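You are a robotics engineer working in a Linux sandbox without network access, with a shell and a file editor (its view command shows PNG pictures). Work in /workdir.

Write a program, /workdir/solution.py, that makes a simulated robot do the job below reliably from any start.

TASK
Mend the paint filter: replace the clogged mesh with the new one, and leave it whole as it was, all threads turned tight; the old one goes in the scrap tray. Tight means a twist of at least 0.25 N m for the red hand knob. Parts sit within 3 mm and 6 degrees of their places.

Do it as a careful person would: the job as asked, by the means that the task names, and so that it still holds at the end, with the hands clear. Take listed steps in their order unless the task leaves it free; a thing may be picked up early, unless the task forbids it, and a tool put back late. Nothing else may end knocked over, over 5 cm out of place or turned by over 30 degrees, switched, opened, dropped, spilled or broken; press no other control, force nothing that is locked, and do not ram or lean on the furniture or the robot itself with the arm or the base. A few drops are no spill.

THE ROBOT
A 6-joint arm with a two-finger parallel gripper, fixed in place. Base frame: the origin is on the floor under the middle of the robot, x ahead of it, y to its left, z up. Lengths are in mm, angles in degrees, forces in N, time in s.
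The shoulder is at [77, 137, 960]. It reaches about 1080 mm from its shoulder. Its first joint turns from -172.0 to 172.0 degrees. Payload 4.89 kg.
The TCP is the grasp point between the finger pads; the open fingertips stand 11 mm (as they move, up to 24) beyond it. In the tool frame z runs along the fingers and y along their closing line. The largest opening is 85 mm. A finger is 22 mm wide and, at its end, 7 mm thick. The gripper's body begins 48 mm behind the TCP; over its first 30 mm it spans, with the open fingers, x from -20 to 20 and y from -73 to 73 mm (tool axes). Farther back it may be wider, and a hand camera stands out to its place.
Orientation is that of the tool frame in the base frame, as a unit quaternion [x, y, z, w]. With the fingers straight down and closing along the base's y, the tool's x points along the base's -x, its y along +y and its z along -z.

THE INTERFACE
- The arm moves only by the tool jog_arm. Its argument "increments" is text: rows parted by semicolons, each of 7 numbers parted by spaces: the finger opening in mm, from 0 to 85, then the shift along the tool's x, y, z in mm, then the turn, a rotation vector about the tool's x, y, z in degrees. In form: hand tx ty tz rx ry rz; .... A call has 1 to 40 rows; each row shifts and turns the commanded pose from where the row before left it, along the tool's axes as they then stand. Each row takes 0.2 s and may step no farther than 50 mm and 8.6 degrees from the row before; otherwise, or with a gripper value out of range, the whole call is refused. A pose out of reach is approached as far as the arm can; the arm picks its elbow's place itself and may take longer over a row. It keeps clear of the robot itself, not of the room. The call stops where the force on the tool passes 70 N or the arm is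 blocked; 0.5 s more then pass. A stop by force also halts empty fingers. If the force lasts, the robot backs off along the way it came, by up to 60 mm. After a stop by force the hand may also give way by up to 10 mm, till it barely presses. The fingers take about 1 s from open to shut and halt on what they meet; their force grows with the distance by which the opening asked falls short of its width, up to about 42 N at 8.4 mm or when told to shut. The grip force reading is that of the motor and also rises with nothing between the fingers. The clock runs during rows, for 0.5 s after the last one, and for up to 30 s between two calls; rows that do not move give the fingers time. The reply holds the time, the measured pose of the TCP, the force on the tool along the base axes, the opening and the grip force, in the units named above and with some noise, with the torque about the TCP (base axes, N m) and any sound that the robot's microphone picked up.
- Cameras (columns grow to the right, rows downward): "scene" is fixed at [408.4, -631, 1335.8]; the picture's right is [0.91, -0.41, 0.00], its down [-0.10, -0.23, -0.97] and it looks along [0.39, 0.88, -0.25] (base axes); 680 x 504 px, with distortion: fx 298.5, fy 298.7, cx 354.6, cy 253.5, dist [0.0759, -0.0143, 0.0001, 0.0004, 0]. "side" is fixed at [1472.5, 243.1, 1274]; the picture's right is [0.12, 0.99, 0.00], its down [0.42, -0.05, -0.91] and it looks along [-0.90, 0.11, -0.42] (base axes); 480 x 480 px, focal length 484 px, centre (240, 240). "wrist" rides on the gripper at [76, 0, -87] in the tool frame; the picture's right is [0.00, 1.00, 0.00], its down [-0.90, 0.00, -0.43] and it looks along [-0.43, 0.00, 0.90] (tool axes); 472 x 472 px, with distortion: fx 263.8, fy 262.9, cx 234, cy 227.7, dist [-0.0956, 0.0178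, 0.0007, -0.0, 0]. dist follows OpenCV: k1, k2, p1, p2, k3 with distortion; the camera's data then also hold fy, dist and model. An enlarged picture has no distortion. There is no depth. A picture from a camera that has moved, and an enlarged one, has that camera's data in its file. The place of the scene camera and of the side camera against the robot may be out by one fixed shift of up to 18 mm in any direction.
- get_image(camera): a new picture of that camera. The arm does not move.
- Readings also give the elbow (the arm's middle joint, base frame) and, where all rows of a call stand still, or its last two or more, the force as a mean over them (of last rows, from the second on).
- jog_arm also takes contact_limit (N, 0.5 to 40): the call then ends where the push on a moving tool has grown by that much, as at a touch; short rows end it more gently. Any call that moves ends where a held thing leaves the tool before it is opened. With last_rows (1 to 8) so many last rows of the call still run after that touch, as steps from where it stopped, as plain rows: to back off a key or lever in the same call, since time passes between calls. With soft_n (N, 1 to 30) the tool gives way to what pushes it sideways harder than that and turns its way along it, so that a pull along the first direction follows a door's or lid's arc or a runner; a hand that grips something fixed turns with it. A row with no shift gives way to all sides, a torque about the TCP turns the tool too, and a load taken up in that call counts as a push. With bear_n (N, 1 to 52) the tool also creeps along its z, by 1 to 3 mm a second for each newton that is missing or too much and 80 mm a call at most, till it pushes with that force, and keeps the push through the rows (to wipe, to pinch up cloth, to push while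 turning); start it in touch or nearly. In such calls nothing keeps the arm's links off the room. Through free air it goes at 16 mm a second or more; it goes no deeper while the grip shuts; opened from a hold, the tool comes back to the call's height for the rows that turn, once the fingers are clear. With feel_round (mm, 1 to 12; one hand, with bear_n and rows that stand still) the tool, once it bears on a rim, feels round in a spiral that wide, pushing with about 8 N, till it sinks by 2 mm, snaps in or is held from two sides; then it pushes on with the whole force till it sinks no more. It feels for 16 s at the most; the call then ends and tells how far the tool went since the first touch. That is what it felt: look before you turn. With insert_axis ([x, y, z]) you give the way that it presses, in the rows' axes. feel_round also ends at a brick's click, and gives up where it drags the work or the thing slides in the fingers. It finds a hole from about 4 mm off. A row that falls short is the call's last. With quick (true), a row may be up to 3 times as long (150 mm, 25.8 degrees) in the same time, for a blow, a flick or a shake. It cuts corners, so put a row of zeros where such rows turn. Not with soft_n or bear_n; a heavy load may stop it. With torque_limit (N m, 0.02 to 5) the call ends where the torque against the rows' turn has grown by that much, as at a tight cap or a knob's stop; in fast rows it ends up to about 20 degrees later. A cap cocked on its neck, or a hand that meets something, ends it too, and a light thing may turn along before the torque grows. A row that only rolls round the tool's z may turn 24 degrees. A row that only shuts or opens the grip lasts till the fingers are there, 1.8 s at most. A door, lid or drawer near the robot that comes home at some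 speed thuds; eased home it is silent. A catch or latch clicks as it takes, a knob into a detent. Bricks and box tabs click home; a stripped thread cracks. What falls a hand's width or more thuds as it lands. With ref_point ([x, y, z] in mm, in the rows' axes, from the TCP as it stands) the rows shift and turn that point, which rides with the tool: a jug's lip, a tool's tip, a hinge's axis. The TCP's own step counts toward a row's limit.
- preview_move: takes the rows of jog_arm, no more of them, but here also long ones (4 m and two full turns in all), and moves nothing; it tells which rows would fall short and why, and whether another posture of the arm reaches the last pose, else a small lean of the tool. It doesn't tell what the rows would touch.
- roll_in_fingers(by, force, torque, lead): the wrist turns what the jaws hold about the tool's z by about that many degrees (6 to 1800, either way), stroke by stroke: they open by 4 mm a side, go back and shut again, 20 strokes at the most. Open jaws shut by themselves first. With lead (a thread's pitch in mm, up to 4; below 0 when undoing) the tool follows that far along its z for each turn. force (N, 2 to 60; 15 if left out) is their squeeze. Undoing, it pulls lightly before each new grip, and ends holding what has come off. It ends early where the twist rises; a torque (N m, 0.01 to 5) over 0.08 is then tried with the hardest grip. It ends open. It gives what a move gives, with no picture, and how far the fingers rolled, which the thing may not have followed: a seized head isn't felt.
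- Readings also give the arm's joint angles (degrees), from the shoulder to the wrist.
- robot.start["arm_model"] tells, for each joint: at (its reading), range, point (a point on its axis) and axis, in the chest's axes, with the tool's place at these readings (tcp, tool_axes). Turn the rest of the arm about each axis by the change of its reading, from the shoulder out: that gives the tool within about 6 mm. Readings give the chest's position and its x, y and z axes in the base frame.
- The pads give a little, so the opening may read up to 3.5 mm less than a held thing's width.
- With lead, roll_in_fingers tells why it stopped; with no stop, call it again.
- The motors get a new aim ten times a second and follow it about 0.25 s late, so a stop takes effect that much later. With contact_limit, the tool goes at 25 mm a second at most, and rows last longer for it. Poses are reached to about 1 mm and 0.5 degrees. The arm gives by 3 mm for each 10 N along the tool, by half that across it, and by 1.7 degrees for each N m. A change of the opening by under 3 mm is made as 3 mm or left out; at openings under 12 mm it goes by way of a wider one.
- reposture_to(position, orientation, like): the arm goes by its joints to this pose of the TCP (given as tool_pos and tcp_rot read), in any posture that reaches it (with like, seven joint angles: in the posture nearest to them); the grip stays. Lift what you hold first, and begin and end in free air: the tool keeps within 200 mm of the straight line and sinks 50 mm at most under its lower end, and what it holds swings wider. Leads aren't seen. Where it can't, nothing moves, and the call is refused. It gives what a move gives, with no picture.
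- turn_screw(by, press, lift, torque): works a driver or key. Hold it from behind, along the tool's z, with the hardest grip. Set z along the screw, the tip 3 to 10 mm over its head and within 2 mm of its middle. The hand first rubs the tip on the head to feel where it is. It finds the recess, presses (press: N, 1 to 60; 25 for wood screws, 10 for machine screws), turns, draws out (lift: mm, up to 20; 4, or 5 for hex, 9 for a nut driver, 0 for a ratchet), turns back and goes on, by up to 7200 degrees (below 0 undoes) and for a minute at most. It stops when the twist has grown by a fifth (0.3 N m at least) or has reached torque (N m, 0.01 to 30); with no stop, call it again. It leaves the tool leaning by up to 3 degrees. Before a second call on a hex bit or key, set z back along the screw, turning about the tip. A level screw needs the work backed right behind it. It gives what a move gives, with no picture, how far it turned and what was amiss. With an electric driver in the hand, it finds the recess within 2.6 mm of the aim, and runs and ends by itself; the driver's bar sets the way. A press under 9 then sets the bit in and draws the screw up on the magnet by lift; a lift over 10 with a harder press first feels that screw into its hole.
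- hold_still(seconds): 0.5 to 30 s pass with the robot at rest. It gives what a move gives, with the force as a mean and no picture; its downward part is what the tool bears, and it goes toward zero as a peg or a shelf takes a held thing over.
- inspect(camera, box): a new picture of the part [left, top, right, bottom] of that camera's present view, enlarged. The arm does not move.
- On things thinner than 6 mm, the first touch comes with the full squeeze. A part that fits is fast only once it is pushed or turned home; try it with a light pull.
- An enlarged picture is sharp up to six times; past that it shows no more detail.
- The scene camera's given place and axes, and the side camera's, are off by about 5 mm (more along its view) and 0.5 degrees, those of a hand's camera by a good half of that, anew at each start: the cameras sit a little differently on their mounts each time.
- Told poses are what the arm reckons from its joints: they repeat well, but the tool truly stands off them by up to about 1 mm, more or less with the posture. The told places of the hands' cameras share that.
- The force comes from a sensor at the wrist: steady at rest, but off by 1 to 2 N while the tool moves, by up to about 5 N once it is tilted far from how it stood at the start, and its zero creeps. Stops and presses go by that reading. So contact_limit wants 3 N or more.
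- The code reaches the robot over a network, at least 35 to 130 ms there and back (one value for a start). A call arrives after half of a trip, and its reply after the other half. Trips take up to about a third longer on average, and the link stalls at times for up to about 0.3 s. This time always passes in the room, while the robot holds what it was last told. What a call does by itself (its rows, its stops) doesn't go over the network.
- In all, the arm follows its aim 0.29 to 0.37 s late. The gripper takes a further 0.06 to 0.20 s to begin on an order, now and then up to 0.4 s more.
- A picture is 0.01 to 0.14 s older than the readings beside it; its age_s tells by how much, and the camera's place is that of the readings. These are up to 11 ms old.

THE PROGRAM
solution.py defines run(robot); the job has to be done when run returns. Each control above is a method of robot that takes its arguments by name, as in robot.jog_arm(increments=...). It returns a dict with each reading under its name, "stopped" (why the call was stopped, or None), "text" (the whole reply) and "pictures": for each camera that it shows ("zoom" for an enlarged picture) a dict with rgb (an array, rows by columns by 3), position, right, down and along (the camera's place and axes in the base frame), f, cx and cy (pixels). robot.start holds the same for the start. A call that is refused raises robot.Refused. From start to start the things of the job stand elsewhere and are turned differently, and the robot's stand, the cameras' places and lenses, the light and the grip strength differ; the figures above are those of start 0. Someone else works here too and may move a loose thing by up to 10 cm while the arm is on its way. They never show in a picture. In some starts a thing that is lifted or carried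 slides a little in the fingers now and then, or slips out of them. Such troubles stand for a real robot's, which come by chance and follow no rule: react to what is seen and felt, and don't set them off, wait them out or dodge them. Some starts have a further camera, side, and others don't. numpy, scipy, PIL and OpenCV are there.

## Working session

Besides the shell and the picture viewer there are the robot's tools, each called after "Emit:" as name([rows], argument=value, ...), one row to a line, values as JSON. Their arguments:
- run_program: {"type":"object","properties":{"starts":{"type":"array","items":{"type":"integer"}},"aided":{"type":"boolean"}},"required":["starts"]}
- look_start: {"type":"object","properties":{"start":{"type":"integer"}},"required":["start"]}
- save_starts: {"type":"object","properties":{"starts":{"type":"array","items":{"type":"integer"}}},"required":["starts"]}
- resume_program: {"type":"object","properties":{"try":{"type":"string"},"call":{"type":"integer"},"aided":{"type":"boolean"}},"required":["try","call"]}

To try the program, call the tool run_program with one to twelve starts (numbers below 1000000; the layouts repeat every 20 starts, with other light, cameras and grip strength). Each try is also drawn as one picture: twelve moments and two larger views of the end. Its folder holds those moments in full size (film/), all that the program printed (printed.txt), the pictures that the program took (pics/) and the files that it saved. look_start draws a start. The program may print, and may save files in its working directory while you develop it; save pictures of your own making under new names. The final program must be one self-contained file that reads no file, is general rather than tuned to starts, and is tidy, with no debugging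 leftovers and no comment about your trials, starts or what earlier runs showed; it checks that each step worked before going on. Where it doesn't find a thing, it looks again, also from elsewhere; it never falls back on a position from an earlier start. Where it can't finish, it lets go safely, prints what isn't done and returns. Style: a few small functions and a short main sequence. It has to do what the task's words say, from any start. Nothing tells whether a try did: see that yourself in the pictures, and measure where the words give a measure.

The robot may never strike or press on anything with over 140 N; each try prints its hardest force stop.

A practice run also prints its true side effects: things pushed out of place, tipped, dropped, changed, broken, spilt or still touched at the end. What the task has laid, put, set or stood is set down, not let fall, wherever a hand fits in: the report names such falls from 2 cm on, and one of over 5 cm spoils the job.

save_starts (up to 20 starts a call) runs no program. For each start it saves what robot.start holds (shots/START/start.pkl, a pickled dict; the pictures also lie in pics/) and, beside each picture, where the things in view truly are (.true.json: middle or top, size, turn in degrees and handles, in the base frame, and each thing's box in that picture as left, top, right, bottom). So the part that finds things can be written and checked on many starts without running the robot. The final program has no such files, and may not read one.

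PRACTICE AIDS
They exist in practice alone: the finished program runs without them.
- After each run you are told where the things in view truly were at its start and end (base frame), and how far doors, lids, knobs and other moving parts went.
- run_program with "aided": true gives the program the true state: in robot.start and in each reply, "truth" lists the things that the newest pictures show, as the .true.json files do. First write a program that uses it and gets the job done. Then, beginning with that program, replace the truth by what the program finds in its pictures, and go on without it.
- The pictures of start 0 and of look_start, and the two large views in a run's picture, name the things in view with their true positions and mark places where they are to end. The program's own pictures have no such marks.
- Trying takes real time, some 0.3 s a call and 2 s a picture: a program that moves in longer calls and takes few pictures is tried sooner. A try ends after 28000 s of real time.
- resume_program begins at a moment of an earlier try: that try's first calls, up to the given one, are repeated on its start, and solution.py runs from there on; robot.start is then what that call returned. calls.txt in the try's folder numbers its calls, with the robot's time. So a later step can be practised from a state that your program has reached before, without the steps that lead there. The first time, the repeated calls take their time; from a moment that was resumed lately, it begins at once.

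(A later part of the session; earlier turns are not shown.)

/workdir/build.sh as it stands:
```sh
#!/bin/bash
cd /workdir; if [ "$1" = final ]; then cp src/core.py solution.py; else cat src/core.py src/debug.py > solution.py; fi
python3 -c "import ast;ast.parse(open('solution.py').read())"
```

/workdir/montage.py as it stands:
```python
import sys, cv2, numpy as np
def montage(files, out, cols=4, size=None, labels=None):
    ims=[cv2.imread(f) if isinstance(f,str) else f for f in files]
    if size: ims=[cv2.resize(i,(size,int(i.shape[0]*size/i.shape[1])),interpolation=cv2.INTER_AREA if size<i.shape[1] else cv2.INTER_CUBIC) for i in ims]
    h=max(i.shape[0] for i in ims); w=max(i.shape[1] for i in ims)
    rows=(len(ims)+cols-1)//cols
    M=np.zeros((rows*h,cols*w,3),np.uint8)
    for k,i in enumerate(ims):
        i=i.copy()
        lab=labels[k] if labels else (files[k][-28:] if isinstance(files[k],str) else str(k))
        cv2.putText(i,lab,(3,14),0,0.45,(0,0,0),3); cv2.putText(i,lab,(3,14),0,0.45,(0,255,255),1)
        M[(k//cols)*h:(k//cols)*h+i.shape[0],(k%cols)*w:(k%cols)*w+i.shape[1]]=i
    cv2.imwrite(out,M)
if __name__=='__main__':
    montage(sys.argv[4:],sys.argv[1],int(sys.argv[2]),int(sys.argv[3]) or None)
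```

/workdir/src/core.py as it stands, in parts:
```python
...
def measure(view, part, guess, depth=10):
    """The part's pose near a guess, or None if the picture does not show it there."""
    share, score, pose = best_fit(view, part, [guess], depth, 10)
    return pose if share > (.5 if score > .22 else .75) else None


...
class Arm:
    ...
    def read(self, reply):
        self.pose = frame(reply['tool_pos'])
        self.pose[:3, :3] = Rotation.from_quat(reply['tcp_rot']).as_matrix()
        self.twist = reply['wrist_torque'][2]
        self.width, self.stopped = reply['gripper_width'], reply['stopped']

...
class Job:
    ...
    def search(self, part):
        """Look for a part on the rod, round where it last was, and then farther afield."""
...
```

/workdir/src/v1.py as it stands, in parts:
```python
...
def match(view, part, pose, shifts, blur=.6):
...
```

```bash
cd /workdir && python3 - <<'E'
import glob,re,collections,numpy as np
q=collections.defaultdict(list)
for f in sorted(glob.glob('runs/02[0-9]_*/log.txt')):
    L=open(f).read().split('\n'); who=''
    for b in L:
        m=re.search(r'SEE (.*?) (ok|NONE).*tilt (\d+)/.*sc ([\d.-]+) q ([\d.]+)(.*)',b)
        if m: q[m[1],m[2]].append((float(m[5]),float(m[4]),int(m[3]),f[5:-8],who[-40:],m[6]))
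        elif re.match(r'\d+ \d+s ',b): who=b.split()[2]
for k,v in sorted(q.items()):
    v.sort(); print(k,len(v))
    for x in (v[:7] if k[1]=='ok' else v[-4:]): print('     ',x)
E
```

```text
('brass collar', 'NONE') 63
      (0.27, 0.13, 4, '024_start0', 'locate/search/pick_out/look_at/fly', ' err [  71.4 1373.4  743.1]')
      (0.27, 0.2, 5, '024_start0', 'locate/search/pick_out/look_at/fly', ' err [  62.8 1208.9  749.6]')
      (0.3, 0.22, 11, '024_start0', 'locate/search/pick_out/look_at/fly', ' err [  60.1 1212.2  725.9]')
      (0.33, 0.19, 2, '020_start39', 'locate/look_at/fly', ' ')
('brass collar', 'ok') 832
      (0.71, 0.44, 0, '022_start19', 'take_off/pick/reach_for', ' err [ 0.9  1.1 -0.4]')
      (0.71, 0.48, 0, '023_start63', 'take_off/pick/reach_for', ' ')
      (0.71, 0.48, 0, '029_start3', 'take_off/pick/reach_for', ' err [-0.1  0.3 -0.7]')
      (0.71, 0.49, 0, '020_start33', 'take_off/pick/reach_for', ' ')
      (0.71, 0.51, 0, '023_start54', 'take_off/pick/reach_for', ' ')
      (0.72, 0.44, 0, '025_start19', 'take_off/pick/reach_for', ' err [ 0.8  1.2 -0.7]')
      (0.72, 0.49, 0, '022_start3', 'take_off/pick/reach_for', ' err [ 0.2  0.2 -0.6]')
('clogged mesh', 'NONE') 106
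      (0.39, 0.35, 2, '022_start19', 'locate/search/look_at/fly', ' err [135.7 -52.6  28.4]')
      (0.4, 0.33, 3, '022_start5', 'locate/search/look_at/fly', ' err [ -90.5 -114.5   25.3]')
      (0.4, 0.33, 4, '022_start5', 'locate/search/look_at/fly', ' err [-145.9  -23.4   33.5]')
      (0.44, 0.23, 8, '021_start42', 'locate/search/look_at/fly', ' ')
('clogged mesh', 'ok') 436
      (0.63, 0.38, 1, '029_start1', 'scrap/pick/reach_for', ' err [ 0.1 -0.1  0.6]')
      (0.65, 0.36, 1, '025_start13', 'scrap/pick/reach_for/travel', ' err [-0.5 -1.3 -0.2]')
      (0.65, 0.37, 1, '024_start1', 'scrap/pick/reach_for', ' err [-0.6  0.2  0.6]')
      (0.65, 0.4, 0, '025_start13', 'scrap/pick/reach_for', ' err [-0.8 -1.2 -0.7]')
      (0.66, 0.35, 1, '021_start50', 'scrap/pick/reach_for', ' ')
      (0.66, 0.36, 0, '022_start19', 'scrap/pick/reach_for/travel', ' err [ 0.7  1.1 -0.5]')
      (0.66, 0.36, 0, '023_start54', 'scrap/pick/reach_for/travel', ' ')
('housing', 'NONE') 130
      (0.45, 0.29, 3, '024_start7', 'locate/search/look_on_rod/look_at/fly', ' err [-272.9  -99.8   16.5]')
      (0.46, 0.28, 1, '022_start7', 'locate/search/pick_out/look_at/fly', ' err [325.3 -81.1  15.7]')
      (0.47, 0.24, 18, '025_start10', 'locate/search/look_on_rod/look_at/fly', ' err [  58.6 -196.8   69.8]')
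      (0.49, 0.37, 92, '022_start13', 'f/park/lay_down/set_down/carry_to/travel', ' err [-1.3  2.7 -9. ]')
('housing', 'ok') 858
      (0.53, 0.36, 2, '024_start7', 'fit/pick/reach_for/travel', ' err [ 1.1  0.8 -1.4]')
      (0.56, 0.34, 1, '024_start7', 'fit/pick/rise', ' err [ 0.5  0.  -0.9]')
      (0.58, 0.29, 1, '024_start7', 'fit/pick/reach_for', ' err [ 0.5  1.1 -0.7]')
      (0.66, 0.42, 1, '024_start7', 'locate/search/pick_out/look_at/fly', ' err [-1.2  0.8 -0.9]')
      (0.74, 0.36, 0, '023_start62', 'take_off/pick/reach_for', ' ')
      (0.75, 0.41, 0, '023_start54', 'take_off/pick/reach_for', ' ')
      (0.76, 0.39, 0, '021_start42', 'take_off/pick/reach_for', ' ')
('new mesh', 'NONE') 69
      (0.4, 0.28, 3, '022_start19', 'locate/search/look_at/fly', ' err [-166.4  -53.6   28. ]')
      (0.4, 0.34, 2, '029_start10', 'locate/search/look_on_rod/look_at/fly', ' err [122.6 -77.9  36.8]')
      (0.4, 0.37, 2, '022_start9', 'locate/search/look_at/fly', ' err [ 44.5 -95.7  33. ]')
      (0.41, 0.33, 6, '022_start16', 'locate/search/look_at/fly', ' err [  42.8 -117.2   30.5]')
('new mesh', 'ok') 574
      (0.67, 0.44, 89, '022_start19', 'take_off/pick/rise', ' err [ 1.5  1.3 -0.6]')
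      (0.68, 0.41, 1, '025_start4', 'locate/look_at/fly', ' err [-0.6 -0.6 -0.4]')
      (0.68, 0.52, 3, '029_start7', 'locate/search/look_on_rod/look_at/fly', ' err [ 2.  -0.8 -4. ]')
      (0.69, 0.39, 1, '028_start9', 'locate/look_at/fly', ' err [0.4 1.3 0.2]')
      (0.7, 0.41, 1, '023_start59', 'locate/look_at/fly', ' ')
      (0.71, 0.4, 1, '022_start0', 'locate/look_at/fly', ' err [-1.4 -0.1 -0.4]')
      (0.71, 0.4, 1, '023_start58', 'locate/look_at/fly', ' ')
('pressure ring', 'NONE') 56
      (0.43, 0.42, 3, '028_start12', 'locate/search/look_on_rod/look_at/fly', ' err [101.4  19.9  75. ]')
      (0.44, 0.42, 1, '024_start5', 'locate/search/look_on_rod/look_at/fly', ' err [  62.4 -205.6   82.7]')
      (0.45, 0.42, 3, '025_start4', 'locate/search/look_on_rod/look_at/fly', ' err [ -51.7 -125.7   72.6]')
      (0.46, 0.39, 2, '022_start19', 'locate/search/look_at/fly', ' err [ -18.  -177.6   69.1]')
('pressure ring', 'ok') 825
      (0.72, 0.47, 0, '023_start62', 'take_off/pick/reach_for', ' ')
      (0.73, 0.47, 0, '021_start46', 'take_off/pick/reach_for', ' ')
      (0.73, 0.47, 0, '024_start6', 'take_off/pick/reach_for', ' err [ 1.5 -0.4  0.2]')
      (0.74, 0.46, 0, '023_start65', 'locate/look_at/fly', ' ')
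      (0.74, 0.48, 0, '020_start42', 'take_off/pick/reach_for', ' ')
      (0.74, 0.48, 0, '022_start10', 'take_off/pick/reach_for', ' err [-1.   0.5  0.2]')
      (0.74, 0.49, 0, '025_start6', 'take_off/pick/reach_for', ' err [ 1.7 -0.4  0.1]')
('red knob', 'NONE') 87
      (0.41, 0.28, 11, '024_start9', 'locate/search/look_on_rod/look_at/fly', ' err [ -89.7 -105.8  133.3]')
      (0.44, 0.25, 9, '024_start3', 'locate/search/pick_out/look_at/fly', ' err [  0.8  -0.4 -17.7]')
      (0.46, 0.3, 5, '024_start9', 'locate/look_at/fly', ' err [-2.2  1.2  4.7]')
      (0.49, 0.39, 56, '024_start3', 'ch/look_round/look_at/stoop/approach/fly', ' err [10.4  0.1 -4.1]')
('red knob', 'ok') 3059
      (0.53, 0.57, 2, '024_start3', 'take_off/pick/reach_for/travel', ' err [ 0.3  0.7 -7.4]')
      (0.66, 0.47, 1, '025_start4', 'take_off/pick/rise', ' err [-1.3 -1.8 -8.2]')
      (0.67, 0.48, 0, '024_start3', 'take_off/pick/reach_for', ' err [ 0.3  0.6 -8.2]')
      (0.68, 0.53, 0, '022_start3', 'take_off/pick/reach_for', ' err [-0.3  0.7 -8.3]')
      (0.68, 0.62, 4, '022_start18', 'locate/search/pick_out/look_at/fly', ' err [ 0.8  3.2 -6. ]')
      (0.7, 0.38, 0, '024_start3', 'take_off/pick/rise', ' err [ 0.3  0.3 -8.4]')
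      (0.71, 0.42, 1, '022_start3', 'take_off/pick/rise', ' err [ 0.5  0.1 -7.8]')
('scrap tray', 'ok') 259
      (0.68, 0.58, 4, '025_start13', 'is_scrapped/locate/look_at/fly', ' err [  4.1  -0.8 -11.3]')
      (0.73, 0.61, 7, '022_start15', 'scrap/locate/look_at/fly', ' err [ 0.8 -1.4 -1.8]')
      (0.75, 0.59, 9, '023_start55', 'pick_out/look_at/fly', ' ')
      (0.75, 0.61, 8, '022_start9', 'pick_out/look_at/fly', ' err [-1.8  1.5 -3.5]')
      (0.76, 0.6, 4, '028_start15', 'pick_out/look_at/fly', ' err [ 2.  -0.3 -8.5]')
      (0.76, 0.61, 3, '023_start55', 'is_scrapped/locate/look_at/fly', ' ')
      (0.76, 0.61, 8, '023_start55', 'scrap/locate/look_at/fly', ' ')
```

```bash
cd /workdir && grep -n "SEE housing\|TEST\|##" runs/024_start7/log.txt | tail -22 | cut -c1-170; python3 - <<'E'
import glob,re,json,numpy as np,subprocess
run='runs/024_start7'
L=open(run+'/log.txt').read().split('\n')
zs=sorted(glob.glob(run+'/pics/*_zoom.png'))
sees=[l for l in L if ' SEE ' in l or ' FIT ' in l]
print(len(zs),len(sees))
idx=[i for i,l in enumerate(sees) if 'housing ok' in l and float(re.search(r'q ([\d.]+)',l)[1])<.7]
off=len(zs)-len(sees)
f=[zs[i+off] for i in idx]; print(f)
subprocess.run(['python3','montage.py','tmp/m7.png','4','330']+f)
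E
```

```text
377:## TEST SLIP housing at [267. 106. 124.]
378:## Looking again: the housing slipped out of the fingers.
382:361    SEE housing NONE [908.9 464.6 863.4] off [ 4.9 -2.   1.7] tilt 7/90 az 34 yaw -0 sc 0.13 q 0.28 err [-75.9 -56.   67.7]
384:363    SEE housing NONE [656.9 376.5 839.7] off [-3.3  1.4 -0.5] tilt 3/90 az -77 yaw -0 sc 0.25 q 0.42 err [-324.5 -139.4   43.8]
386:365    SEE housing NONE [660.1 382.7 862.5] off [-0.1  7.5 -9.7] tilt 1/90 az 95 yaw -0 sc 0.22 q 0.38 err [-320.8 -136.    66.5]
397:383    SEE housing NONE [1043.3  356.4  826.9] off [  3.2 -10.   18.7] tilt 3/90 az -72 yaw -0 sc 0.17 q 0.29 err [  61.8 -160.    31. ]
399:385    SEE housing NONE [824.6 663.4 840.7] off [  6.9 -11.5  32.5] tilt 11/90 az 51 yaw -1 sc 0.15 q 0.26 err [-160.7  140.    45.4]
424:409    SEE housing ok [951.1 498.5 757.5] off [ 0.2  0.2 -0.2] tilt 90/90 az -147 yaw -57 sc 0.56 q 0.80 err [ 1.3  0.4 -1.6]
445:435    SEE housing ok [950.7 498.6 757.4] off [-0.4  0.1 -0.1] tilt 90/90 az -147 yaw -57 sc 0.52 q 0.92 err [ 0.9  0.6 -1.7]
448:438    SEE housing ok [950.7 498.5 757.7] off [-0.  -0.2  0.3] tilt 90/90 az -147 yaw -57 sc 0.57 q 0.89 err [ 0.8  0.4 -1.3]
451:441    SEE housing ok [951.5 498.1 782.8] off [ 1.  -0.6 -0.3] tilt 90/90 az -147 yaw -57 sc 0.54 q 0.89 err [ 0.6  0.1 -1.1]
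458:446    SEE housing ok [526.1 345.3 833.8] off [0.4 0.4 1. ] tilt 0/0 az -121 yaw 60 sc 0.62 q 0.99 err [ 0.2 -0.5 -1.2]
465:452    SEE housing ok [524.7 345.4 807.5] off [-0.3  0.8 -0.9] tilt 0/0 az -66 yaw 60 sc 0.71 q 0.91 err [-0.4  0.5 -1.5]
471:457    SEE housing ok [524.8 344.9 808.1] off [ 0.1 -0.5  0.6] tilt 0/0 az 43 yaw 60 sc 0.71 q 0.95 err [-0.4 -0.2 -0.9]
474:460    SEE housing ok [524.8 344.9 808.1] off [0. 0. 0.] tilt 0/0 az 47 yaw 60 sc 0.69 q 0.94 err [-0.3 -0.3 -0.9]
477:463    SEE housing ok [526.  344.9 832.3] off [ 0.7  0.3 -0.2] tilt 0/0 az 73 yaw 60 sc 0.64 q 0.98 err [-0.  -0.3 -0.7]
483:467    SEE housing ok [660.3 375.3 958.3] off [ 0.1 -0.1  0.1] tilt 0/0 az 78 yaw 60 sc 0.61 q 0.97 err [ 0.3  0.1 -0.7]
491:474    SEE housing ok [660.1 375.3 839.8] off [-0.4  0.1 -0. ] tilt 0/0 az 72 yaw 60 sc 0.49 q 0.85 err [ 0.1  0.1 -1.2]
492:## Done: fit the housing
518:## Done: fit the brass collar
545:## Done: fit the red knob
629:## Done: tighten the knob
120 120
['runs/024_start7/pics/385_zoom.png', 'runs/024_start7/pics/395_zoom.png', 'runs/024_start7/pics/399_zoom.png', 'runs/024_start7/pics/402_zoom.png']
```

View /workdir/tmp/m7.png

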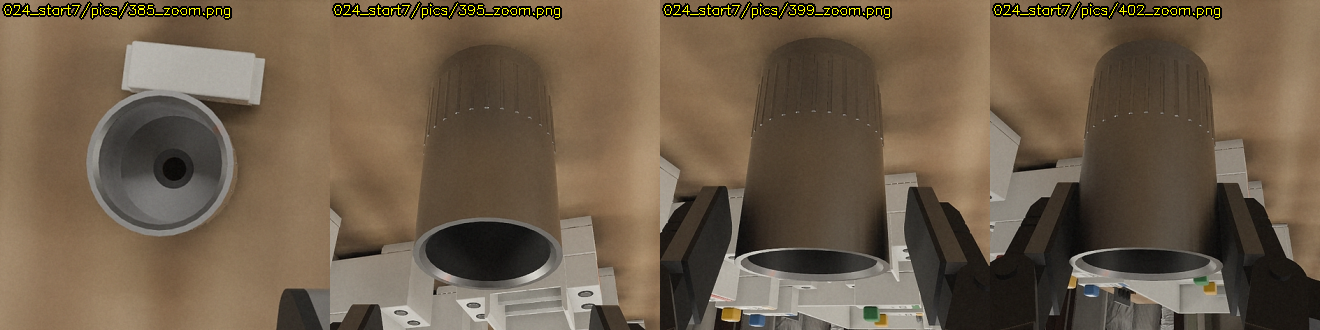

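```bash
cd /workdir && sed -i 's/return pose if share > (.5 if score > .22 else .75) else None/return pose if share > (.55 if score > .22 else .75) else None/' src/core.py && diff src/core_026.py src/core.py; ./build.sh final; cmp solution.py src/core.py && cp src/core.py src/core_030.py
```

```text
34a35
>     lid: float = 0                     # thickness of its top, if it is hollow under that
47c48
<                face=((23.8, 0), (4.5, 0)), bands=(74,), width=48, pinch=19, seat=106)
---
>                face=((23.8, 0), (4.5, 0)), bands=(74,), width=48, pinch=19, seat=106, lid=3)
52c53
<                 seat=82)
---
>                 seat=82, lid=8)
352c353
<     return pose if share > (.5 if score > .22 else .75) else None
---
>     return pose if share > (.55 if score > .22 else .75) else None
775c776
<         tip = nudged(bench.rod, (ROD_TIP + 3) * UP)
---
>         tip = nudged(bench.rod, (ROD_TIP + part.lid) * UP)
777c778
<         for guess in [bench.seat(part)] + ([tip] + askew) * (part is HOUSING):
---
>         for guess in [bench.seat(part)] + [tip] * (part.lid > 0) + askew * (part is HOUSING):
976,978c977,981
<         part = self.held
<         self.bench.poses[part] = self.arm.pose @ self.in_hand
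<         self.held = None
---
>         """Open the fingers. A part that has left them already lies no higher than the rod."""
>         part, pose = self.held, self.arm.pose @ self.in_hand
>         if not self.arm.holds():
>             pose[2, 3] = min(pose[2, 3], self.bench.table + ROD_TIP)
>         self.bench.poses[part], self.held = pose, None
1014c1017,1018
<         places = [(spot @ rest, merit) for spot, merit in bench.free_spots(part)]
---
>         places = [(spot @ rest, merit) for spot, merit in bench.free_spots(part)
>                   if self.arm.spare_reach(nudged(spot @ rest @ inv(self.in_hand), 45 * UP)) > 0]
1030d1033
<         self.pick(part)
1031a1035
>         self.pick(part)
```

Emit:
run_program(starts=[100,101,102,103,104,105,106,107,108,109,110,111])

```text
start 100: the program ran to its end; ended at 801 s after 417 calls; force stops 0; side effects: none; picture: runs/030_start100/film.png
truly, at the start (base frame, mm): new mesh middle [758.0, 515.0, 760.0], turned -160.0 degrees; filter housing middle [660.0, 375.0, 804.0], turned 0.0 degrees; brass seal collar middle [660.0, 375.0, 847.0], turned 0.0 degrees; red hand knob middle [660.0, 375.0, 865.0], turned 0.0 degrees; scrap tray top [826.0, 295.0, 739.0], turned 3.0 degrees; steel upright middle [400.0, 310.0, 827.0], turned 0.0 degrees
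truly, at the end (base frame, mm): new mesh middle [660.0, 375.0, 792.0], turned -161.0 degrees; filter housing middle [660.0, 375.0, 804.0], turned 15.0 degrees; brass seal collar middle [661.0, 375.0, 847.0], turned 60.0 degrees; red hand knob middle [660.0, 375.0, 865.0], turned -157.0 degrees; clogged mesh middle [826.0, 296.0, 764.0], turned -60.0 degrees; scrap tray top [826.0, 295.0, 739.0], turned 3.0 degrees; scrap tray middle [826.0, 295.0, 750.0], turned 3.0 degrees; steel upright middle [400.0, 400.0, 827.0], turned 0.0 degrees; steel upright middle [400.0, 310.0, 827.0], turned 0.0 degrees; leaflet middle [775.0, 670.0, 868.0], turned 4.0 degrees; rock wool slab middle [355.0, 510.0, 826.0], turned 0.0 degrees; steel upright middle [310.0, 400.0, 827.0], turned 0.0 degrees; black leakage switch middle [978.0, 330.0, 772.0], turned 0.0 degrees; steel upright middle [310.0, 310.0, 827.0], turned 0.0 degrees; white blanking piece middle [965.0, 470.0, 746.0], turned 0.0 degrees; upright socket box middle [305.0, 238.0, 790.0], turned 0.0 degrees
Done: take off the red knob
Done: take off the brass collar
Done: take off the housing
Done: take off the pressure ring
Done: scrap the clogged mesh
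Done: fit the new mesh
Done: fit the pressure ring
Done: fit the housing
Done: fit the brass collar
Done: fit the red knob
Done: tighten the knob

start 101: the program ran to its end; ended at 849 s after 418 calls; force stops 0; side effects: none; picture: runs/030_start101/film.png
truly, at the start (base frame, mm): new mesh middle [589.0, 519.0, 760.0], turned -92.0 degrees; filter housing middle [660.0, 375.0, 804.0], turned 0.0 degrees; brass seal collar middle [660.0, 375.0, 847.0], turned 0.0 degrees; red hand knob middle [660.0, 375.0, 865.0], turned 0.0 degrees; scrap tray top [852.0, 349.0, 739.0], turned -14.0 degrees; steel upright middle [400.0, 310.0, 827.0], turned 0.0 degrees; steel upright middle [310.0, 310.0, 827.0], turned 0.0 degrees; steel upright middle [400.0, 400.0, 827.0], turned 0.0 degrees; upright socket box middle [305.0, 238.0, 790.0], turned 0.0 degrees; steel upright middle [310.0, 400.0, 827.0], turned 0.0 degrees; rock wool slab middle [355.0, 510.0, 826.0], turned 0.0 degrees
truly, at the end (base frame, mm): new mesh middle [660.0, 375.0, 792.0], turned -107.0 degrees; filter housing middle [659.0, 375.0, 804.0], turned 28.0 degrees; brass seal collar middle [660.0, 375.0, 847.0], turned 61.0 degrees; red hand knob middle [660.0, 375.0, 865.0], turned -149.0 degrees; clogged mesh middle [851.0, 350.0, 764.0], turned 30.0 degrees; scrap tray top [852.0, 349.0, 739.0], turned -14.0 degrees; steel upright middle [400.0, 400.0, 827.0], turned 0.0 degrees; scrap tray middle [852.0, 349.0, 750.0], turned -14.0 degrees; steel upright middle [400.0, 310.0, 827.0], turned 0.0 degrees; leaflet middle [766.0, 674.0, 868.0], turned -7.0 degrees; rock wool slab middle [355.0, 510.0, 826.0], turned 0.0 degrees; steel upright middle [310.0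, 400.0, 827.0], turned 0.0 degrees; black leakage switch middle [978.0, 330.0, 772.0], turned 0.0 degrees; steel upright middle [310.0, 310.0, 827.0], turned 0.0 degrees; white blanking piece middle [965.0, 470.0, 746.0], turned 0.0 degrees; upright socket box middle [305.0, 238.0, 790.0], turned 0.0 degrees
Done: take off the red knob
Looking again: the brass collar slipped out of the fingers.
Done: take off the brass collar
Done: take off the housing
Done: take off the pressure ring
Done: scrap the clogged mesh
Done: fit the new mesh
Done: fit the pressure ring
Done: fit the housing
Done: fit the brass collar
Done: fit the red knob
Done: tighten the knob

start 102: the program ran to its end; ended at 977 s after 460 calls; force stops 0; side effects: none; picture: runs/030_start102/film.png
truly, at the start (base frame, mm): new mesh middle [585.0, 461.0, 760.0], turned 89.0 degrees; filter housing middle [710.0, 475.0, 804.0], turned 0.0 degrees; brass seal collar middle [710.0, 475.0, 847.0], turned 0.0 degrees; red hand knob middle [710.0, 475.0, 865.0], turned 0.0 degrees; scrap tray top [820.0, 616.0, 739.0], turned -3.0 degrees; steel upright middle [360.0, 500.0, 827.0], turned 0.0 degrees; steel upright middle [360.0, 410.0, 827.0], turned 0.0 degrees; rock wool slab middle [405.0, 610.0, 826.0], turned 0.0 degrees; steel upright middle [450.0, 500.0, 827.0], turned 0.0 degrees; steel upright middle [450.0, 410.0, 827.0], turned 0.0 degrees; leaflet middle [105.0, 789.0, 868.0], turned 0.0 degrees; upright socket box middle [355.0, 338.0, 790.0], turned 0.0 degrees; short top track middle [110.0, 347.0, 748.0], turned 0.0 degrees
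truly, at the end (base frame, mm): new mesh middle [711.0, 475.0, 792.0], turned 92.0 degrees; filter housing middle [710.0, 474.0, 804.0], turned 105.0 degrees; brass seal collar middle [710.0, 474.0, 847.0], turned -90.0 degrees; red hand knob middle [710.0, 475.0, 865.0], turned -156.0 degrees; clogged mesh middle [836.0, 608.0, 764.0], turned 59.0 degrees; scrap tray top [820.0, 616.0, 739.0], turned -3.0 degrees; scrap tray middle [820.0, 616.0, 750.0], turned -3.0 degrees; steel upright middle [450.0, 500.0, 827.0], turned 0.0 degrees; steel upright middle [450.0, 410.0, 827.0], turned 0.0 degrees; leaflet middle [769.0, 803.0, 868.0], turned -1.0 degrees; rock wool slab middle [405.0, 610.0, 826.0], turned 0.0 degrees; black leakage switch middle [1028.0, 430.0, 772.0], turned 0.0 degrees; steel upright middle [360.0, 500.0, 827.0], turned 0.0 degrees; steel upright middle [360.0, 410.0, 827.0], turned 0.0 degrees; white blanking piece middle [1015.0, 570.0, 746.0], turned 0.0 degrees; upright socket box middle [355.0, 338.0, 790.0], turned 0.0 degrees
Done: take off the red knob
Done: take off the brass collar
Done: take off the housing
Done: take off the pressure ring
Done: scrap the clogged mesh
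Looking again: the new mesh is not where it was.
Done: fit the new mesh
Done: fit the pressure ring
Done: fit the housing
Done: fit the brass collar
Done: fit the red knob
Done: tighten the knob

start 103: the program ran to its end; ended at 788 s after 394 calls; force stops 0; side effects: none; picture: runs/030_start103/film.png
truly, at the start (base frame, mm): new mesh middle [404.0, 711.0, 760.0], turned 132.0 degrees; filter housing middle [560.0, 525.0, 804.0], turned 0.0 degrees; brass seal collar middle [560.0, 525.0, 847.0], turned 0.0 degrees; red hand knob middle [560.0, 525.0, 865.0], turned 0.0 degrees; scrap tray top [721.0, 519.0, 739.0], turned 10.0 degrees; steel upright middle [300.0, 460.0, 827.0], turned 0.0 degrees; steel upright middle [210.0, 460.0, 827.0], turned 0.0 degrees; steel upright middle [300.0, 550.0, 827.0], turned 0.0 degrees; steel upright middle [210.0, 550.0, 827.0], turned 0.0 degrees; upright socket box middle [205.0, 388.0, 790.0], turned 0.0 degrees; rock wool slab middle [255.0, 660.0, 826.0], turned 0.0 degrees
truly, at the end (base frame, mm): new mesh middle [560.0, 525.0, 792.0], turned 117.0 degrees; filter housing middle [560.0, 525.0, 804.0], turned 15.0 degrees; brass seal collar middle [560.0, 525.0, 847.0], turned -15.0 degrees; red hand knob middle [560.0, 525.0, 865.0], turned -151.0 degrees; clogged mesh middle [720.0, 518.0, 764.0], turned -29.0 degrees; scrap tray top [721.0, 519.0, 739.0], turned 10.0 degrees; scrap tray middle [721.0, 519.0, 750.0], turned 10.0 degrees; steel upright middle [300.0, 550.0, 827.0], turned 0.0 degrees; steel upright middle [300.0, 460.0, 827.0], turned 0.0 degrees; rock wool slab middle [255.0, 660.0, 826.0], turned 0.0 degrees; black leakage switch middle [878.0, 480.0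, 772.0], turned 0.0 degrees; steel upright middle [210.0, 550.0, 827.0], turned 0.0 degrees; steel upright middle [210.0, 460.0, 827.0], turned 0.0 degrees; white blanking piece middle [865.0, 620.0, 746.0], turned 0.0 degrees; leaflet middle [633.0, 894.0, 868.0], turned -4.0 degrees; upright socket box middle [205.0, 388.0, 790.0], turned 0.0 degrees
Done: take off the red knob
Done: take off the brass collar
Done: take off the housing
Done: take off the pressure ring
Done: scrap the clogged mesh
Done: fit the new mesh
Done: fit the pressure ring
Done: fit the housing
Done: fit the brass collar
Done: fit the red knob
Done: tighten the knob

start 104: the program ran to its end; ended at 842 s after 415 calls; force stops 0; side effects: none; picture: runs/030_start104/film.png
truly, at the start (base frame, mm): new mesh middle [520.0, 305.0, 760.0], turned -62.0 degrees; filter housing middle [610.0, 375.0, 804.0], turned 0.0 degrees; brass seal collar middle [610.0, 375.0, 847.0], turned 0.0 degrees; red hand knob middle [610.0, 375.0, 865.0], turned 0.0 degrees; scrap tray top [800.0, 303.0, 739.0], turned 25.0 degrees; steel upright middle [260.0, 400.0, 827.0], turned 0.0 degrees; steel upright middle [260.0, 310.0, 827.0], turned 0.0 degrees; rock wool slab middle [305.0, 510.0, 826.0], turned 0.0 degrees; steel upright middle [350.0, 400.0, 827.0], turned 0.0 degrees; steel upright middle [350.0, 310.0, 827.0], turned 0.0 degrees; upright socket box middle [255.0, 238.0, 790.0], turned 0.0 degrees; short top track middle [10.0, 247.0, 748.0], turned 0.0 degrees; leaflet middle [5.0, 689.0, 868.0], turned 0.0 degrees
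truly, at the end (base frame, mm): new mesh middle [609.0, 375.0, 792.0], turned -61.0 degrees; filter housing middle [610.0, 375.0, 804.0], turned -90.0 degrees; brass seal collar middle [610.0, 375.0, 847.0], turned 15.0 degrees; red hand knob middle [610.0, 375.0, 865.0], turned -154.0 degrees; clogged mesh middle [793.0, 314.0, 764.0], turned -60.0 degrees; scrap tray top [800.0, 303.0, 739.0], turned 25.0 degrees; steel upright middle [350.0, 400.0, 827.0], turned 0.0 degrees; leaflet middle [639.0, 647.0, 868.0], turned 16.0 degrees; steel upright middle [350.0, 310.0, 827.0], turned 0.0 degrees; scrap tray middle [800.0, 303.0, 750.0], turned 25.0 degrees; rock wool slab middle [305.0, 510.0, 826.0], turned 0.0 degrees; steel upright middle [260.0, 400.0, 827.0], turned 0.0 degrees; black leakage switch middle [928.0, 330.0, 772.0], turned 0.0 degrees; steel upright middle [260.0, 310.0, 827.0], turned 0.0 degrees; white blanking piece middle [915.0, 470.0, 746.0], turned 0.0 degrees; upright socket box middle [255.0, 238.0, 790.0], turned 0.0 degrees
Done: take off the red knob
Done: take off the brass collar
Done: take off the housing
Done: take off the pressure ring
Done: scrap the clogged mesh
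Done: fit the new mesh
Done: fit the pressure ring
Done: fit the housing
Done: fit the brass collar
Done: fit the red knob
Done: tighten the knob

start 105: the program ran to its end; ended at 989 s after 479 calls; force stops 0; side effects: none; picture: runs/030_start105/film.png
truly, at the start (base frame, mm): new mesh middle [437.0, 487.0, 760.0], turned 32.0 degrees; filter housing middle [610.0, 525.0, 804.0], turned 0.0 degrees; brass seal collar middle [610.0, 525.0, 847.0], turned 0.0 degrees; red hand knob middle [610.0, 525.0, 865.0], turned 0.0 degrees; scrap tray top [789.0, 624.0, 739.0], turned -20.0 degrees; steel upright middle [350.0, 550.0, 827.0], turned 0.0 degrees; steel upright middle [350.0, 460.0, 827.0], turned 0.0 degrees; steel upright middle [260.0, 550.0, 827.0], turned 0.0 degrees; steel upright middle [260.0, 460.0, 827.0], turned 0.0 degrees; rock wool slab middle [305.0, 660.0, 826.0], turned 0.0 degrees; upright socket box middle [255.0, 388.0, 790.0], turned 0.0 degrees
truly, at the end (base frame, mm): new mesh middle [610.0, 525.0, 792.0], turned 16.0 degrees; filter housing middle [610.0, 524.0, 804.0], turned 30.0 degrees; brass seal collar middle [610.0, 525.0, 847.0], turned -30.0 degrees; red hand knob middle [610.0, 525.0, 865.0], turned -158.0 degrees; clogged mesh middle [800.0, 618.0, 764.0], turned 26.0 degrees; scrap tray top [789.0, 624.0, 739.0], turned -20.0 degrees; steel upright middle [350.0, 550.0, 827.0], turned 0.0 degrees; scrap tray middle [789.0, 624.0, 750.0], turned -20.0 degrees; steel upright middle [350.0, 460.0, 827.0], turned 0.0 degrees; rock wool slab middle [305.0, 660.0, 826.0], turned 0.0 degrees; steel upright middle [260.0, 550.0, 827.0], turned 0.0 degrees; black leakage switch middle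 [928.0, 480.0, 772.0], turned 0.0 degrees; steel upright middle [260.0, 460.0, 827.0], turned 0.0 degrees; leaflet middle [603.0, 901.0, 868.0], turned -8.0 degrees; white blanking piece middle [915.0, 620.0, 746.0], turned 0.0 degrees; upright socket box middle [255.0, 388.0, 790.0], turned 0.0 degrees
Done: take off the red knob
Done: take off the brass collar
Done: take off the housing
Done: take off the pressure ring
Done: scrap the clogged mesh
Looking again: the new mesh is not where it was.
Done: fit the new mesh
Done: fit the pressure ring
Done: fit the housing
Done: fit the brass collar
Done: fit the red knob
Done: tighten the knob

start 106: the program ran to its end; ended at 831 s after 421 calls; force stops 0; side effects: none; picture: runs/030_start106/film.png
truly, at the start (base frame, mm): new mesh middle [374.0, 420.0, 760.0], turned -30.0 degrees; filter housing middle [510.0, 525.0, 804.0], turned 0.0 degrees; brass seal collar middle [510.0, 525.0, 847.0], turned 0.0 degrees; red hand knob middle [510.0, 525.0, 865.0], turned 0.0 degrees; scrap tray top [689.0, 534.0, 739.0], turned 16.0 degrees
truly, at the end (base frame, mm): new mesh middle [510.0, 525.0, 792.0], turned -30.0 degrees; filter housing middle [511.0, 524.0, 804.0], turned -5.0 degrees; brass seal collar middle [511.0, 525.0, 847.0], turned 15.0 degrees; red hand knob middle [510.0, 525.0, 865.0], turned -154.0 degrees; clogged mesh middle [687.0, 533.0, 764.0], turned -90.0 degrees; scrap tray top [689.0, 534.0, 739.0], turned 16.0 degrees; scrap tray middle [689.0, 534.0, 750.0], turned 16.0 degrees; steel upright middle [250.0, 550.0, 827.0], turned 0.0 degrees; steel upright middle [250.0, 460.0, 827.0], turned 0.0 degrees; rock wool slab middle [205.0, 660.0, 826.0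], turned 0.0 degrees; leaflet middle [585.0, 870.0, 868.0], turned 19.0 degrees; steel upright middle [160.0, 550.0, 827.0], turned 0.0 degrees; black leakage switch middle [828.0, 480.0, 772.0], turned 0.0 degrees; steel upright middle [160.0, 460.0, 827.0], turned 0.0 degrees; white blanking piece middle [815.0, 620.0, 746.0], turned 0.0 degrees; upright socket box middle [155.0, 388.0, 790.0], turned 0.0 degrees
Done: take off the red knob
Done: take off the brass collar
Looking again: the housing slipped out of the fingers.
Done: take off the housing
Done: take off the pressure ring
Done: scrap the clogged mesh
Done: fit the new mesh
Done: fit the pressure ring
Done: fit the housing
Done: fit the brass collar
Done: fit the red knob
Done: tighten the knob

start 107: the program ran to its end; ended at 842 s after 419 calls; force stops 0; side effects: none; picture: runs/030_start107/film.png
truly, at the start (base frame, mm): new mesh middle [674.0, 231.0, 760.0], turned 75.0 degrees; filter housing middle [660.0, 375.0, 804.0], turned 0.0 degrees; brass seal collar middle [660.0, 375.0, 847.0], turned 0.0 degrees; red hand knob middle [660.0, 375.0, 865.0], turned 0.0 degrees; scrap tray top [841.0, 302.0, 739.0], turned -21.0 degrees
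truly, at the end (base frame, mm): new mesh middle [660.0, 375.0, 792.0], turned 90.0 degrees; filter housing middle [660.0, 375.0, 804.0], turned 15.0 degrees; brass seal collar middle [660.0, 375.0, 847.0], turned 15.0 degrees; red hand knob middle [660.0, 375.0, 865.0], turned -158.0 degrees; clogged mesh middle [841.0, 302.0, 764.0], turned -90.0 degrees; scrap tray top [841.0, 302.0, 739.0], turned -21.0 degrees; steel upright middle [400.0, 400.0, 827.0], turned 0.0 degrees; scrap tray middle [841.0, 302.0, 750.0], turned -21.0 degrees; steel upright middle [400.0, 310.0, 827.0], turned 0.0 degrees; rock wool slab middle [355.0, 510.0, 826.0], turned 0.0 degrees; leaflet middle [663.0, 734.0, 868.0], turned 3.0 degrees; black leakage switch middle [978.0, 330.0, 772.0], turned 0.0 degrees; steel upright middle [310.0, 400.0, 827.0], turned 0.0 degrees; white blanking piece middle [965.0, 470.0, 746.0], turned 0.0 degrees; steel upright middle [310.0, 310.0, 827.0], turned 0.0 degrees; upright socket box middle [305.0, 238.0, 790.0], turned 0.0 degrees
Done: take off the red knob
Done: take off the brass collar
Done: take off the housing
Done: take off the pressure ring
Done: scrap the clogged mesh
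Done: fit the new mesh
Done: fit the pressure ring
Done: fit the housing
Done: fit the brass collar
Done: fit the red knob
Done: tighten the knob

start 108: the program ran to its end; ended at 874 s after 456 calls; force stops 0; side effects: none; picture: runs/030_start108/film.png
truly, at the start (base frame, mm): new mesh middle [486.0, 536.0, 760.0], turned 88.0 degrees; filter housing middle [510.0, 475.0, 804.0], turned 0.0 degrees; brass seal collar middle [510.0, 475.0, 847.0], turned 0.0 degrees; red hand knob middle [510.0, 475.0, 865.0], turned 0.0 degrees; scrap tray top [661.0, 392.0, 739.0], turned 21.0 degrees; steel upright middle [250.0, 410.0, 827.0], turned 0.0 degrees; steel upright middle [250.0, 500.0, 827.0], turned 0.0 degrees; steel upright middle [160.0, 410.0, 827.0], turned 0.0 degrees; steel upright middle [160.0, 500.0, 827.0], turned 0.0 degrees; upright socket box middle [155.0, 338.0, 790.0], turned 0.0 degrees; rock wool slab middle [205.0, 610.0, 826.0], turned 0.0 degrees
truly, at the end (base frame, mm): new mesh middle [510.0, 475.0, 792.0], turned 60.0 degrees; filter housing middle [510.0, 475.0, 804.0], turned 0.0 degrees; brass seal collar middle [510.0, 475.0, 847.0], turned 15.0 degrees; red hand knob middle [510.0, 475.0, 865.0], turned -153.0 degrees; clogged mesh middle [660.0, 391.0, 764.0], turned -90.0 degrees; scrap tray top [661.0, 392.0, 739.0], turned 21.0 degrees; scrap tray middle [661.0, 392.0, 750.0], turned 21.0 degrees; steel upright middle [250.0, 500.0, 827.0], turned 0.0 degrees; steel upright middle [250.0, 410.0, 827.0], turned 0.0 degrees; rock wool slab middle [205.0, 610.0, 826.0], turned 0.0 degrees; leaflet middle [610.0, 822.0, 868.0], turned 11.0 degrees; steel upright middle [160.0, 500.0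, 827.0], turned 0.0 degrees; black leakage switch middle [828.0, 430.0, 772.0], turned 0.0 degrees; steel upright middle [160.0, 410.0, 827.0], turned 0.0 degrees; white blanking piece middle [815.0, 570.0, 746.0], turned 0.0 degrees; upright socket box middle [155.0, 338.0, 790.0], turned 0.0 degrees
Done: take off the red knob
Done: take off the brass collar
Done: take off the housing
Done: take off the pressure ring
Done: scrap the clogged mesh
Looking again: the new mesh is not where it was.
Done: fit the new mesh
Done: fit the pressure ring
Done: fit the housing
Done: fit the brass collar
Done: fit the red knob
Done: tighten the knob

start 109: the program ran to its end; ended at 829 s after 414 calls; force stops 0; side effects: none; picture: runs/030_start109/film.png
truly, at the start (base frame, mm): new mesh middle [606.0, 455.0, 760.0], turned -38.0 degrees; filter housing middle [610.0, 375.0, 804.0], turned 0.0 degrees; brass seal collar middle [610.0, 375.0, 847.0], turned 0.0 degrees; red hand knob middle [610.0, 375.0, 865.0], turned 0.0 degrees; scrap tray top [803.0, 322.0, 739.0], turned 8.0 degrees
truly, at the end (base frame, mm): new mesh middle [610.0, 375.0, 792.0], turned -38.0 degrees; filter housing middle [610.0, 375.0, 804.0], turned 30.0 degrees; brass seal collar middle [610.0, 375.0, 847.0], turned 14.0 degrees; red hand knob middle [610.0, 375.0, 865.0], turned -156.0 degrees; clogged mesh middle [800.0, 337.0, 764.0], turned -60.0 degrees; scrap tray top [803.0, 322.0, 739.0], turned 8.0 degrees; steel upright middle [350.0, 400.0, 827.0], turned 0.0 degrees; scrap tray middle [803.0, 322.0, 750.0], turned 8.0 degrees; steel upright middle [350.0, 310.0, 827.0], turned 0.0 degrees; leaflet middle [650.0, 699.0, 868.0], turned 19.0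 degrees; rock wool slab middle [305.0, 510.0, 826.0], turned 0.0 degrees; black leakage switch middle [928.0, 330.0, 772.0], turned 0.0 degrees; steel upright middle [260.0, 400.0, 827.0], turned 0.0 degrees; white blanking piece middle [915.0, 470.0, 746.0], turned 0.0 degrees; steel upright middle [260.0, 310.0, 827.0], turned 0.0 degrees; upright socket box middle [255.0, 238.0, 790.0], turned 0.0 degrees
Done: take off the red knob
Done: take off the brass collar
Done: take off the housing
Done: take off the pressure ring
Done: scrap the clogged mesh
Done: fit the new mesh
Done: fit the pressure ring
Done: fit the housing
Done: fit the brass collar
Done: fit the red knob
Done: tighten the knob

start 110: the program ran to its end; ended at 841 s after 400 calls; force stops 0; side effects: none; picture: runs/030_start110/film.png
truly, at the start (base frame, mm): new mesh middle [657.0, 338.0, 760.0], turned 9.0 degrees; filter housing middle [660.0, 475.0, 804.0], turned 0.0 degrees; brass seal collar middle [660.0, 475.0, 847.0], turned 0.0 degrees; red hand knob middle [660.0, 475.0, 865.0], turned 0.0 degrees; scrap tray top [731.0, 587.0, 739.0], turned 6.0 degrees; steel upright middle [400.0, 410.0, 827.0], turned 0.0 degrees; upright socket box middle [305.0, 338.0, 790.0], turned 0.0 degrees; steel upright middle [310.0, 410.0, 827.0], turned 0.0 degrees; steel upright middle [400.0, 500.0, 827.0], turned 0.0 degrees; steel upright middle [310.0, 500.0, 827.0], turned 0.0 degrees
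truly, at the end (base frame, mm): new mesh middle [660.0, 475.0, 792.0], turned 24.0 degrees; filter housing middle [660.0, 475.0, 804.0], turned 105.0 degrees; brass seal collar middle [660.0, 475.0, 847.0], turned 0.0 degrees; red hand knob middle [660.0, 475.0, 865.0], turned -154.0 degrees; clogged mesh middle [736.0, 589.0, 764.0], turned 60.0 degrees; scrap tray top [731.0, 587.0, 739.0], turned 6.0 degrees; scrap tray middle [731.0, 587.0, 750.0], turned 6.0 degrees; steel upright middle [400.0, 500.0, 827.0], turned 0.0 degrees; steel upright middle [400.0, 410.0, 827.0], turned 0.0 degrees; rock wool slab middle [355.0, 610.0, 826.0], turned 0.0 degrees; leaflet middle [685.0, 826.0, 868.0], turned 2.0 degrees; black leakage switch middle [978.0, 430.0, 772.0], turned 0.0 degrees; steel upright middle [310.0, 500.0, 827.0], turned 0.0 degrees; steel upright middle [310.0, 410.0, 827.0], turned 0.0 degrees; white blanking piece middle [965.0, 570.0, 746.0], turned 0.0 degrees; upright socket box middle [305.0, 338.0, 790.0], turned 0.0 degrees
Done: take off the red knob
Done: take off the brass collar
Done: take off the housing
Done: take off the pressure ring
Done: scrap the clogged mesh
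Done: fit the new mesh
Done: fit the pressure ring
Done: fit the housing
Done: fit the brass collar
Done: fit the red knob
Done: tighten the knob

start 111: the program ran to its end; ended at 900 s after 446 calls; force stops 0; side effects: none; picture: runs/030_start111/film.png
truly, at the start (base frame, mm): new mesh middle [454.0, 470.0, 760.0], turned -98.0 degrees; filter housing middle [560.0, 475.0, 804.0], turned 0.0 degrees; brass seal collar middle [560.0, 475.0, 847.0], turned 0.0 degrees; red hand knob middle [560.0, 475.0, 865.0], turned 0.0 degrees; scrap tray top [742.0, 482.0, 739.0], turned 8.0 degrees; steel upright middle [300.0, 410.0, 827.0], turned 0.0 degrees; steel upright middle [300.0, 500.0, 827.0], turned 0.0 degrees; steel upright middle [210.0, 410.0, 827.0], turned 0.0 degrees; steel upright middle [210.0, 500.0, 827.0], turned 0.0 degrees; upright socket box middle [205.0, 338.0, 790.0], turned 0.0 degrees; rock wool slab middle [255.0, 610.0, 826.0], turned 0.0 degrees
truly, at the end (base frame, mm): new mesh middle [560.0, 475.0, 792.0], turned -99.0 degrees; filter housing middle [560.0, 475.0, 804.0], turned 44.0 degrees; brass seal collar middle [560.0, 475.0, 847.0], turned 75.0 degrees; red hand knob middle [560.0, 475.0, 865.0], turned 144.0 degrees; clogged mesh middle [717.0, 479.0, 764.0], turned -30.0 degrees; scrap tray top [742.0, 482.0, 739.0], turned 8.0 degrees; leaflet middle [612.0, 714.0, 868.0], turned 7.0 degrees; scrap tray middle [742.0, 482.0, 750.0], turned 8.0 degrees; steel upright middle [300.0, 500.0, 827.0], turned 0.0 degrees; steel upright middle [300.0, 410.0, 827.0], turned 0.0 degrees; rock wool slab middle [255.0, 610.0, 826.0], turned 0.0 degrees; steel upright middle [210.0, 500.0,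 827.0], turned 0.0 degrees; black leakage switch middle [878.0, 430.0, 772.0], turned 0.0 degrees; steel upright middle [210.0, 410.0, 827.0], turned 0.0 degrees; white blanking piece middle [865.0, 570.0, 746.0], turned 0.0 degrees; upright socket box middle [205.0, 338.0, 790.0], turned 0.0 degrees
Done: take off the red knob
Done: take off the brass collar
Done: take off the housing
Done: take off the pressure ring
Done: scrap the clogged mesh
Done: fit the new mesh
Done: fit the pressure ring
Looking again: the housing is not where it was.
Done: fit the housing
Done: fit the brass collar
Done: fit the red knob
Done: tighten the knob
```

```bash
cd /workdir && cmp solution.py src/core_030.py && cmp solution.py runs/030_start100/solution.py && echo "solution.py is the tried clean build"; ls -d runs/03*
```

```text
solution.py is the tried clean build
runs/030_start100
runs/030_start101
runs/030_start102
runs/030_start103
runs/030_start104
runs/030_start105
runs/030_start106
runs/030_start107
runs/030_start108
runs/030_start109
runs/030_start110
runs/030_start111
```

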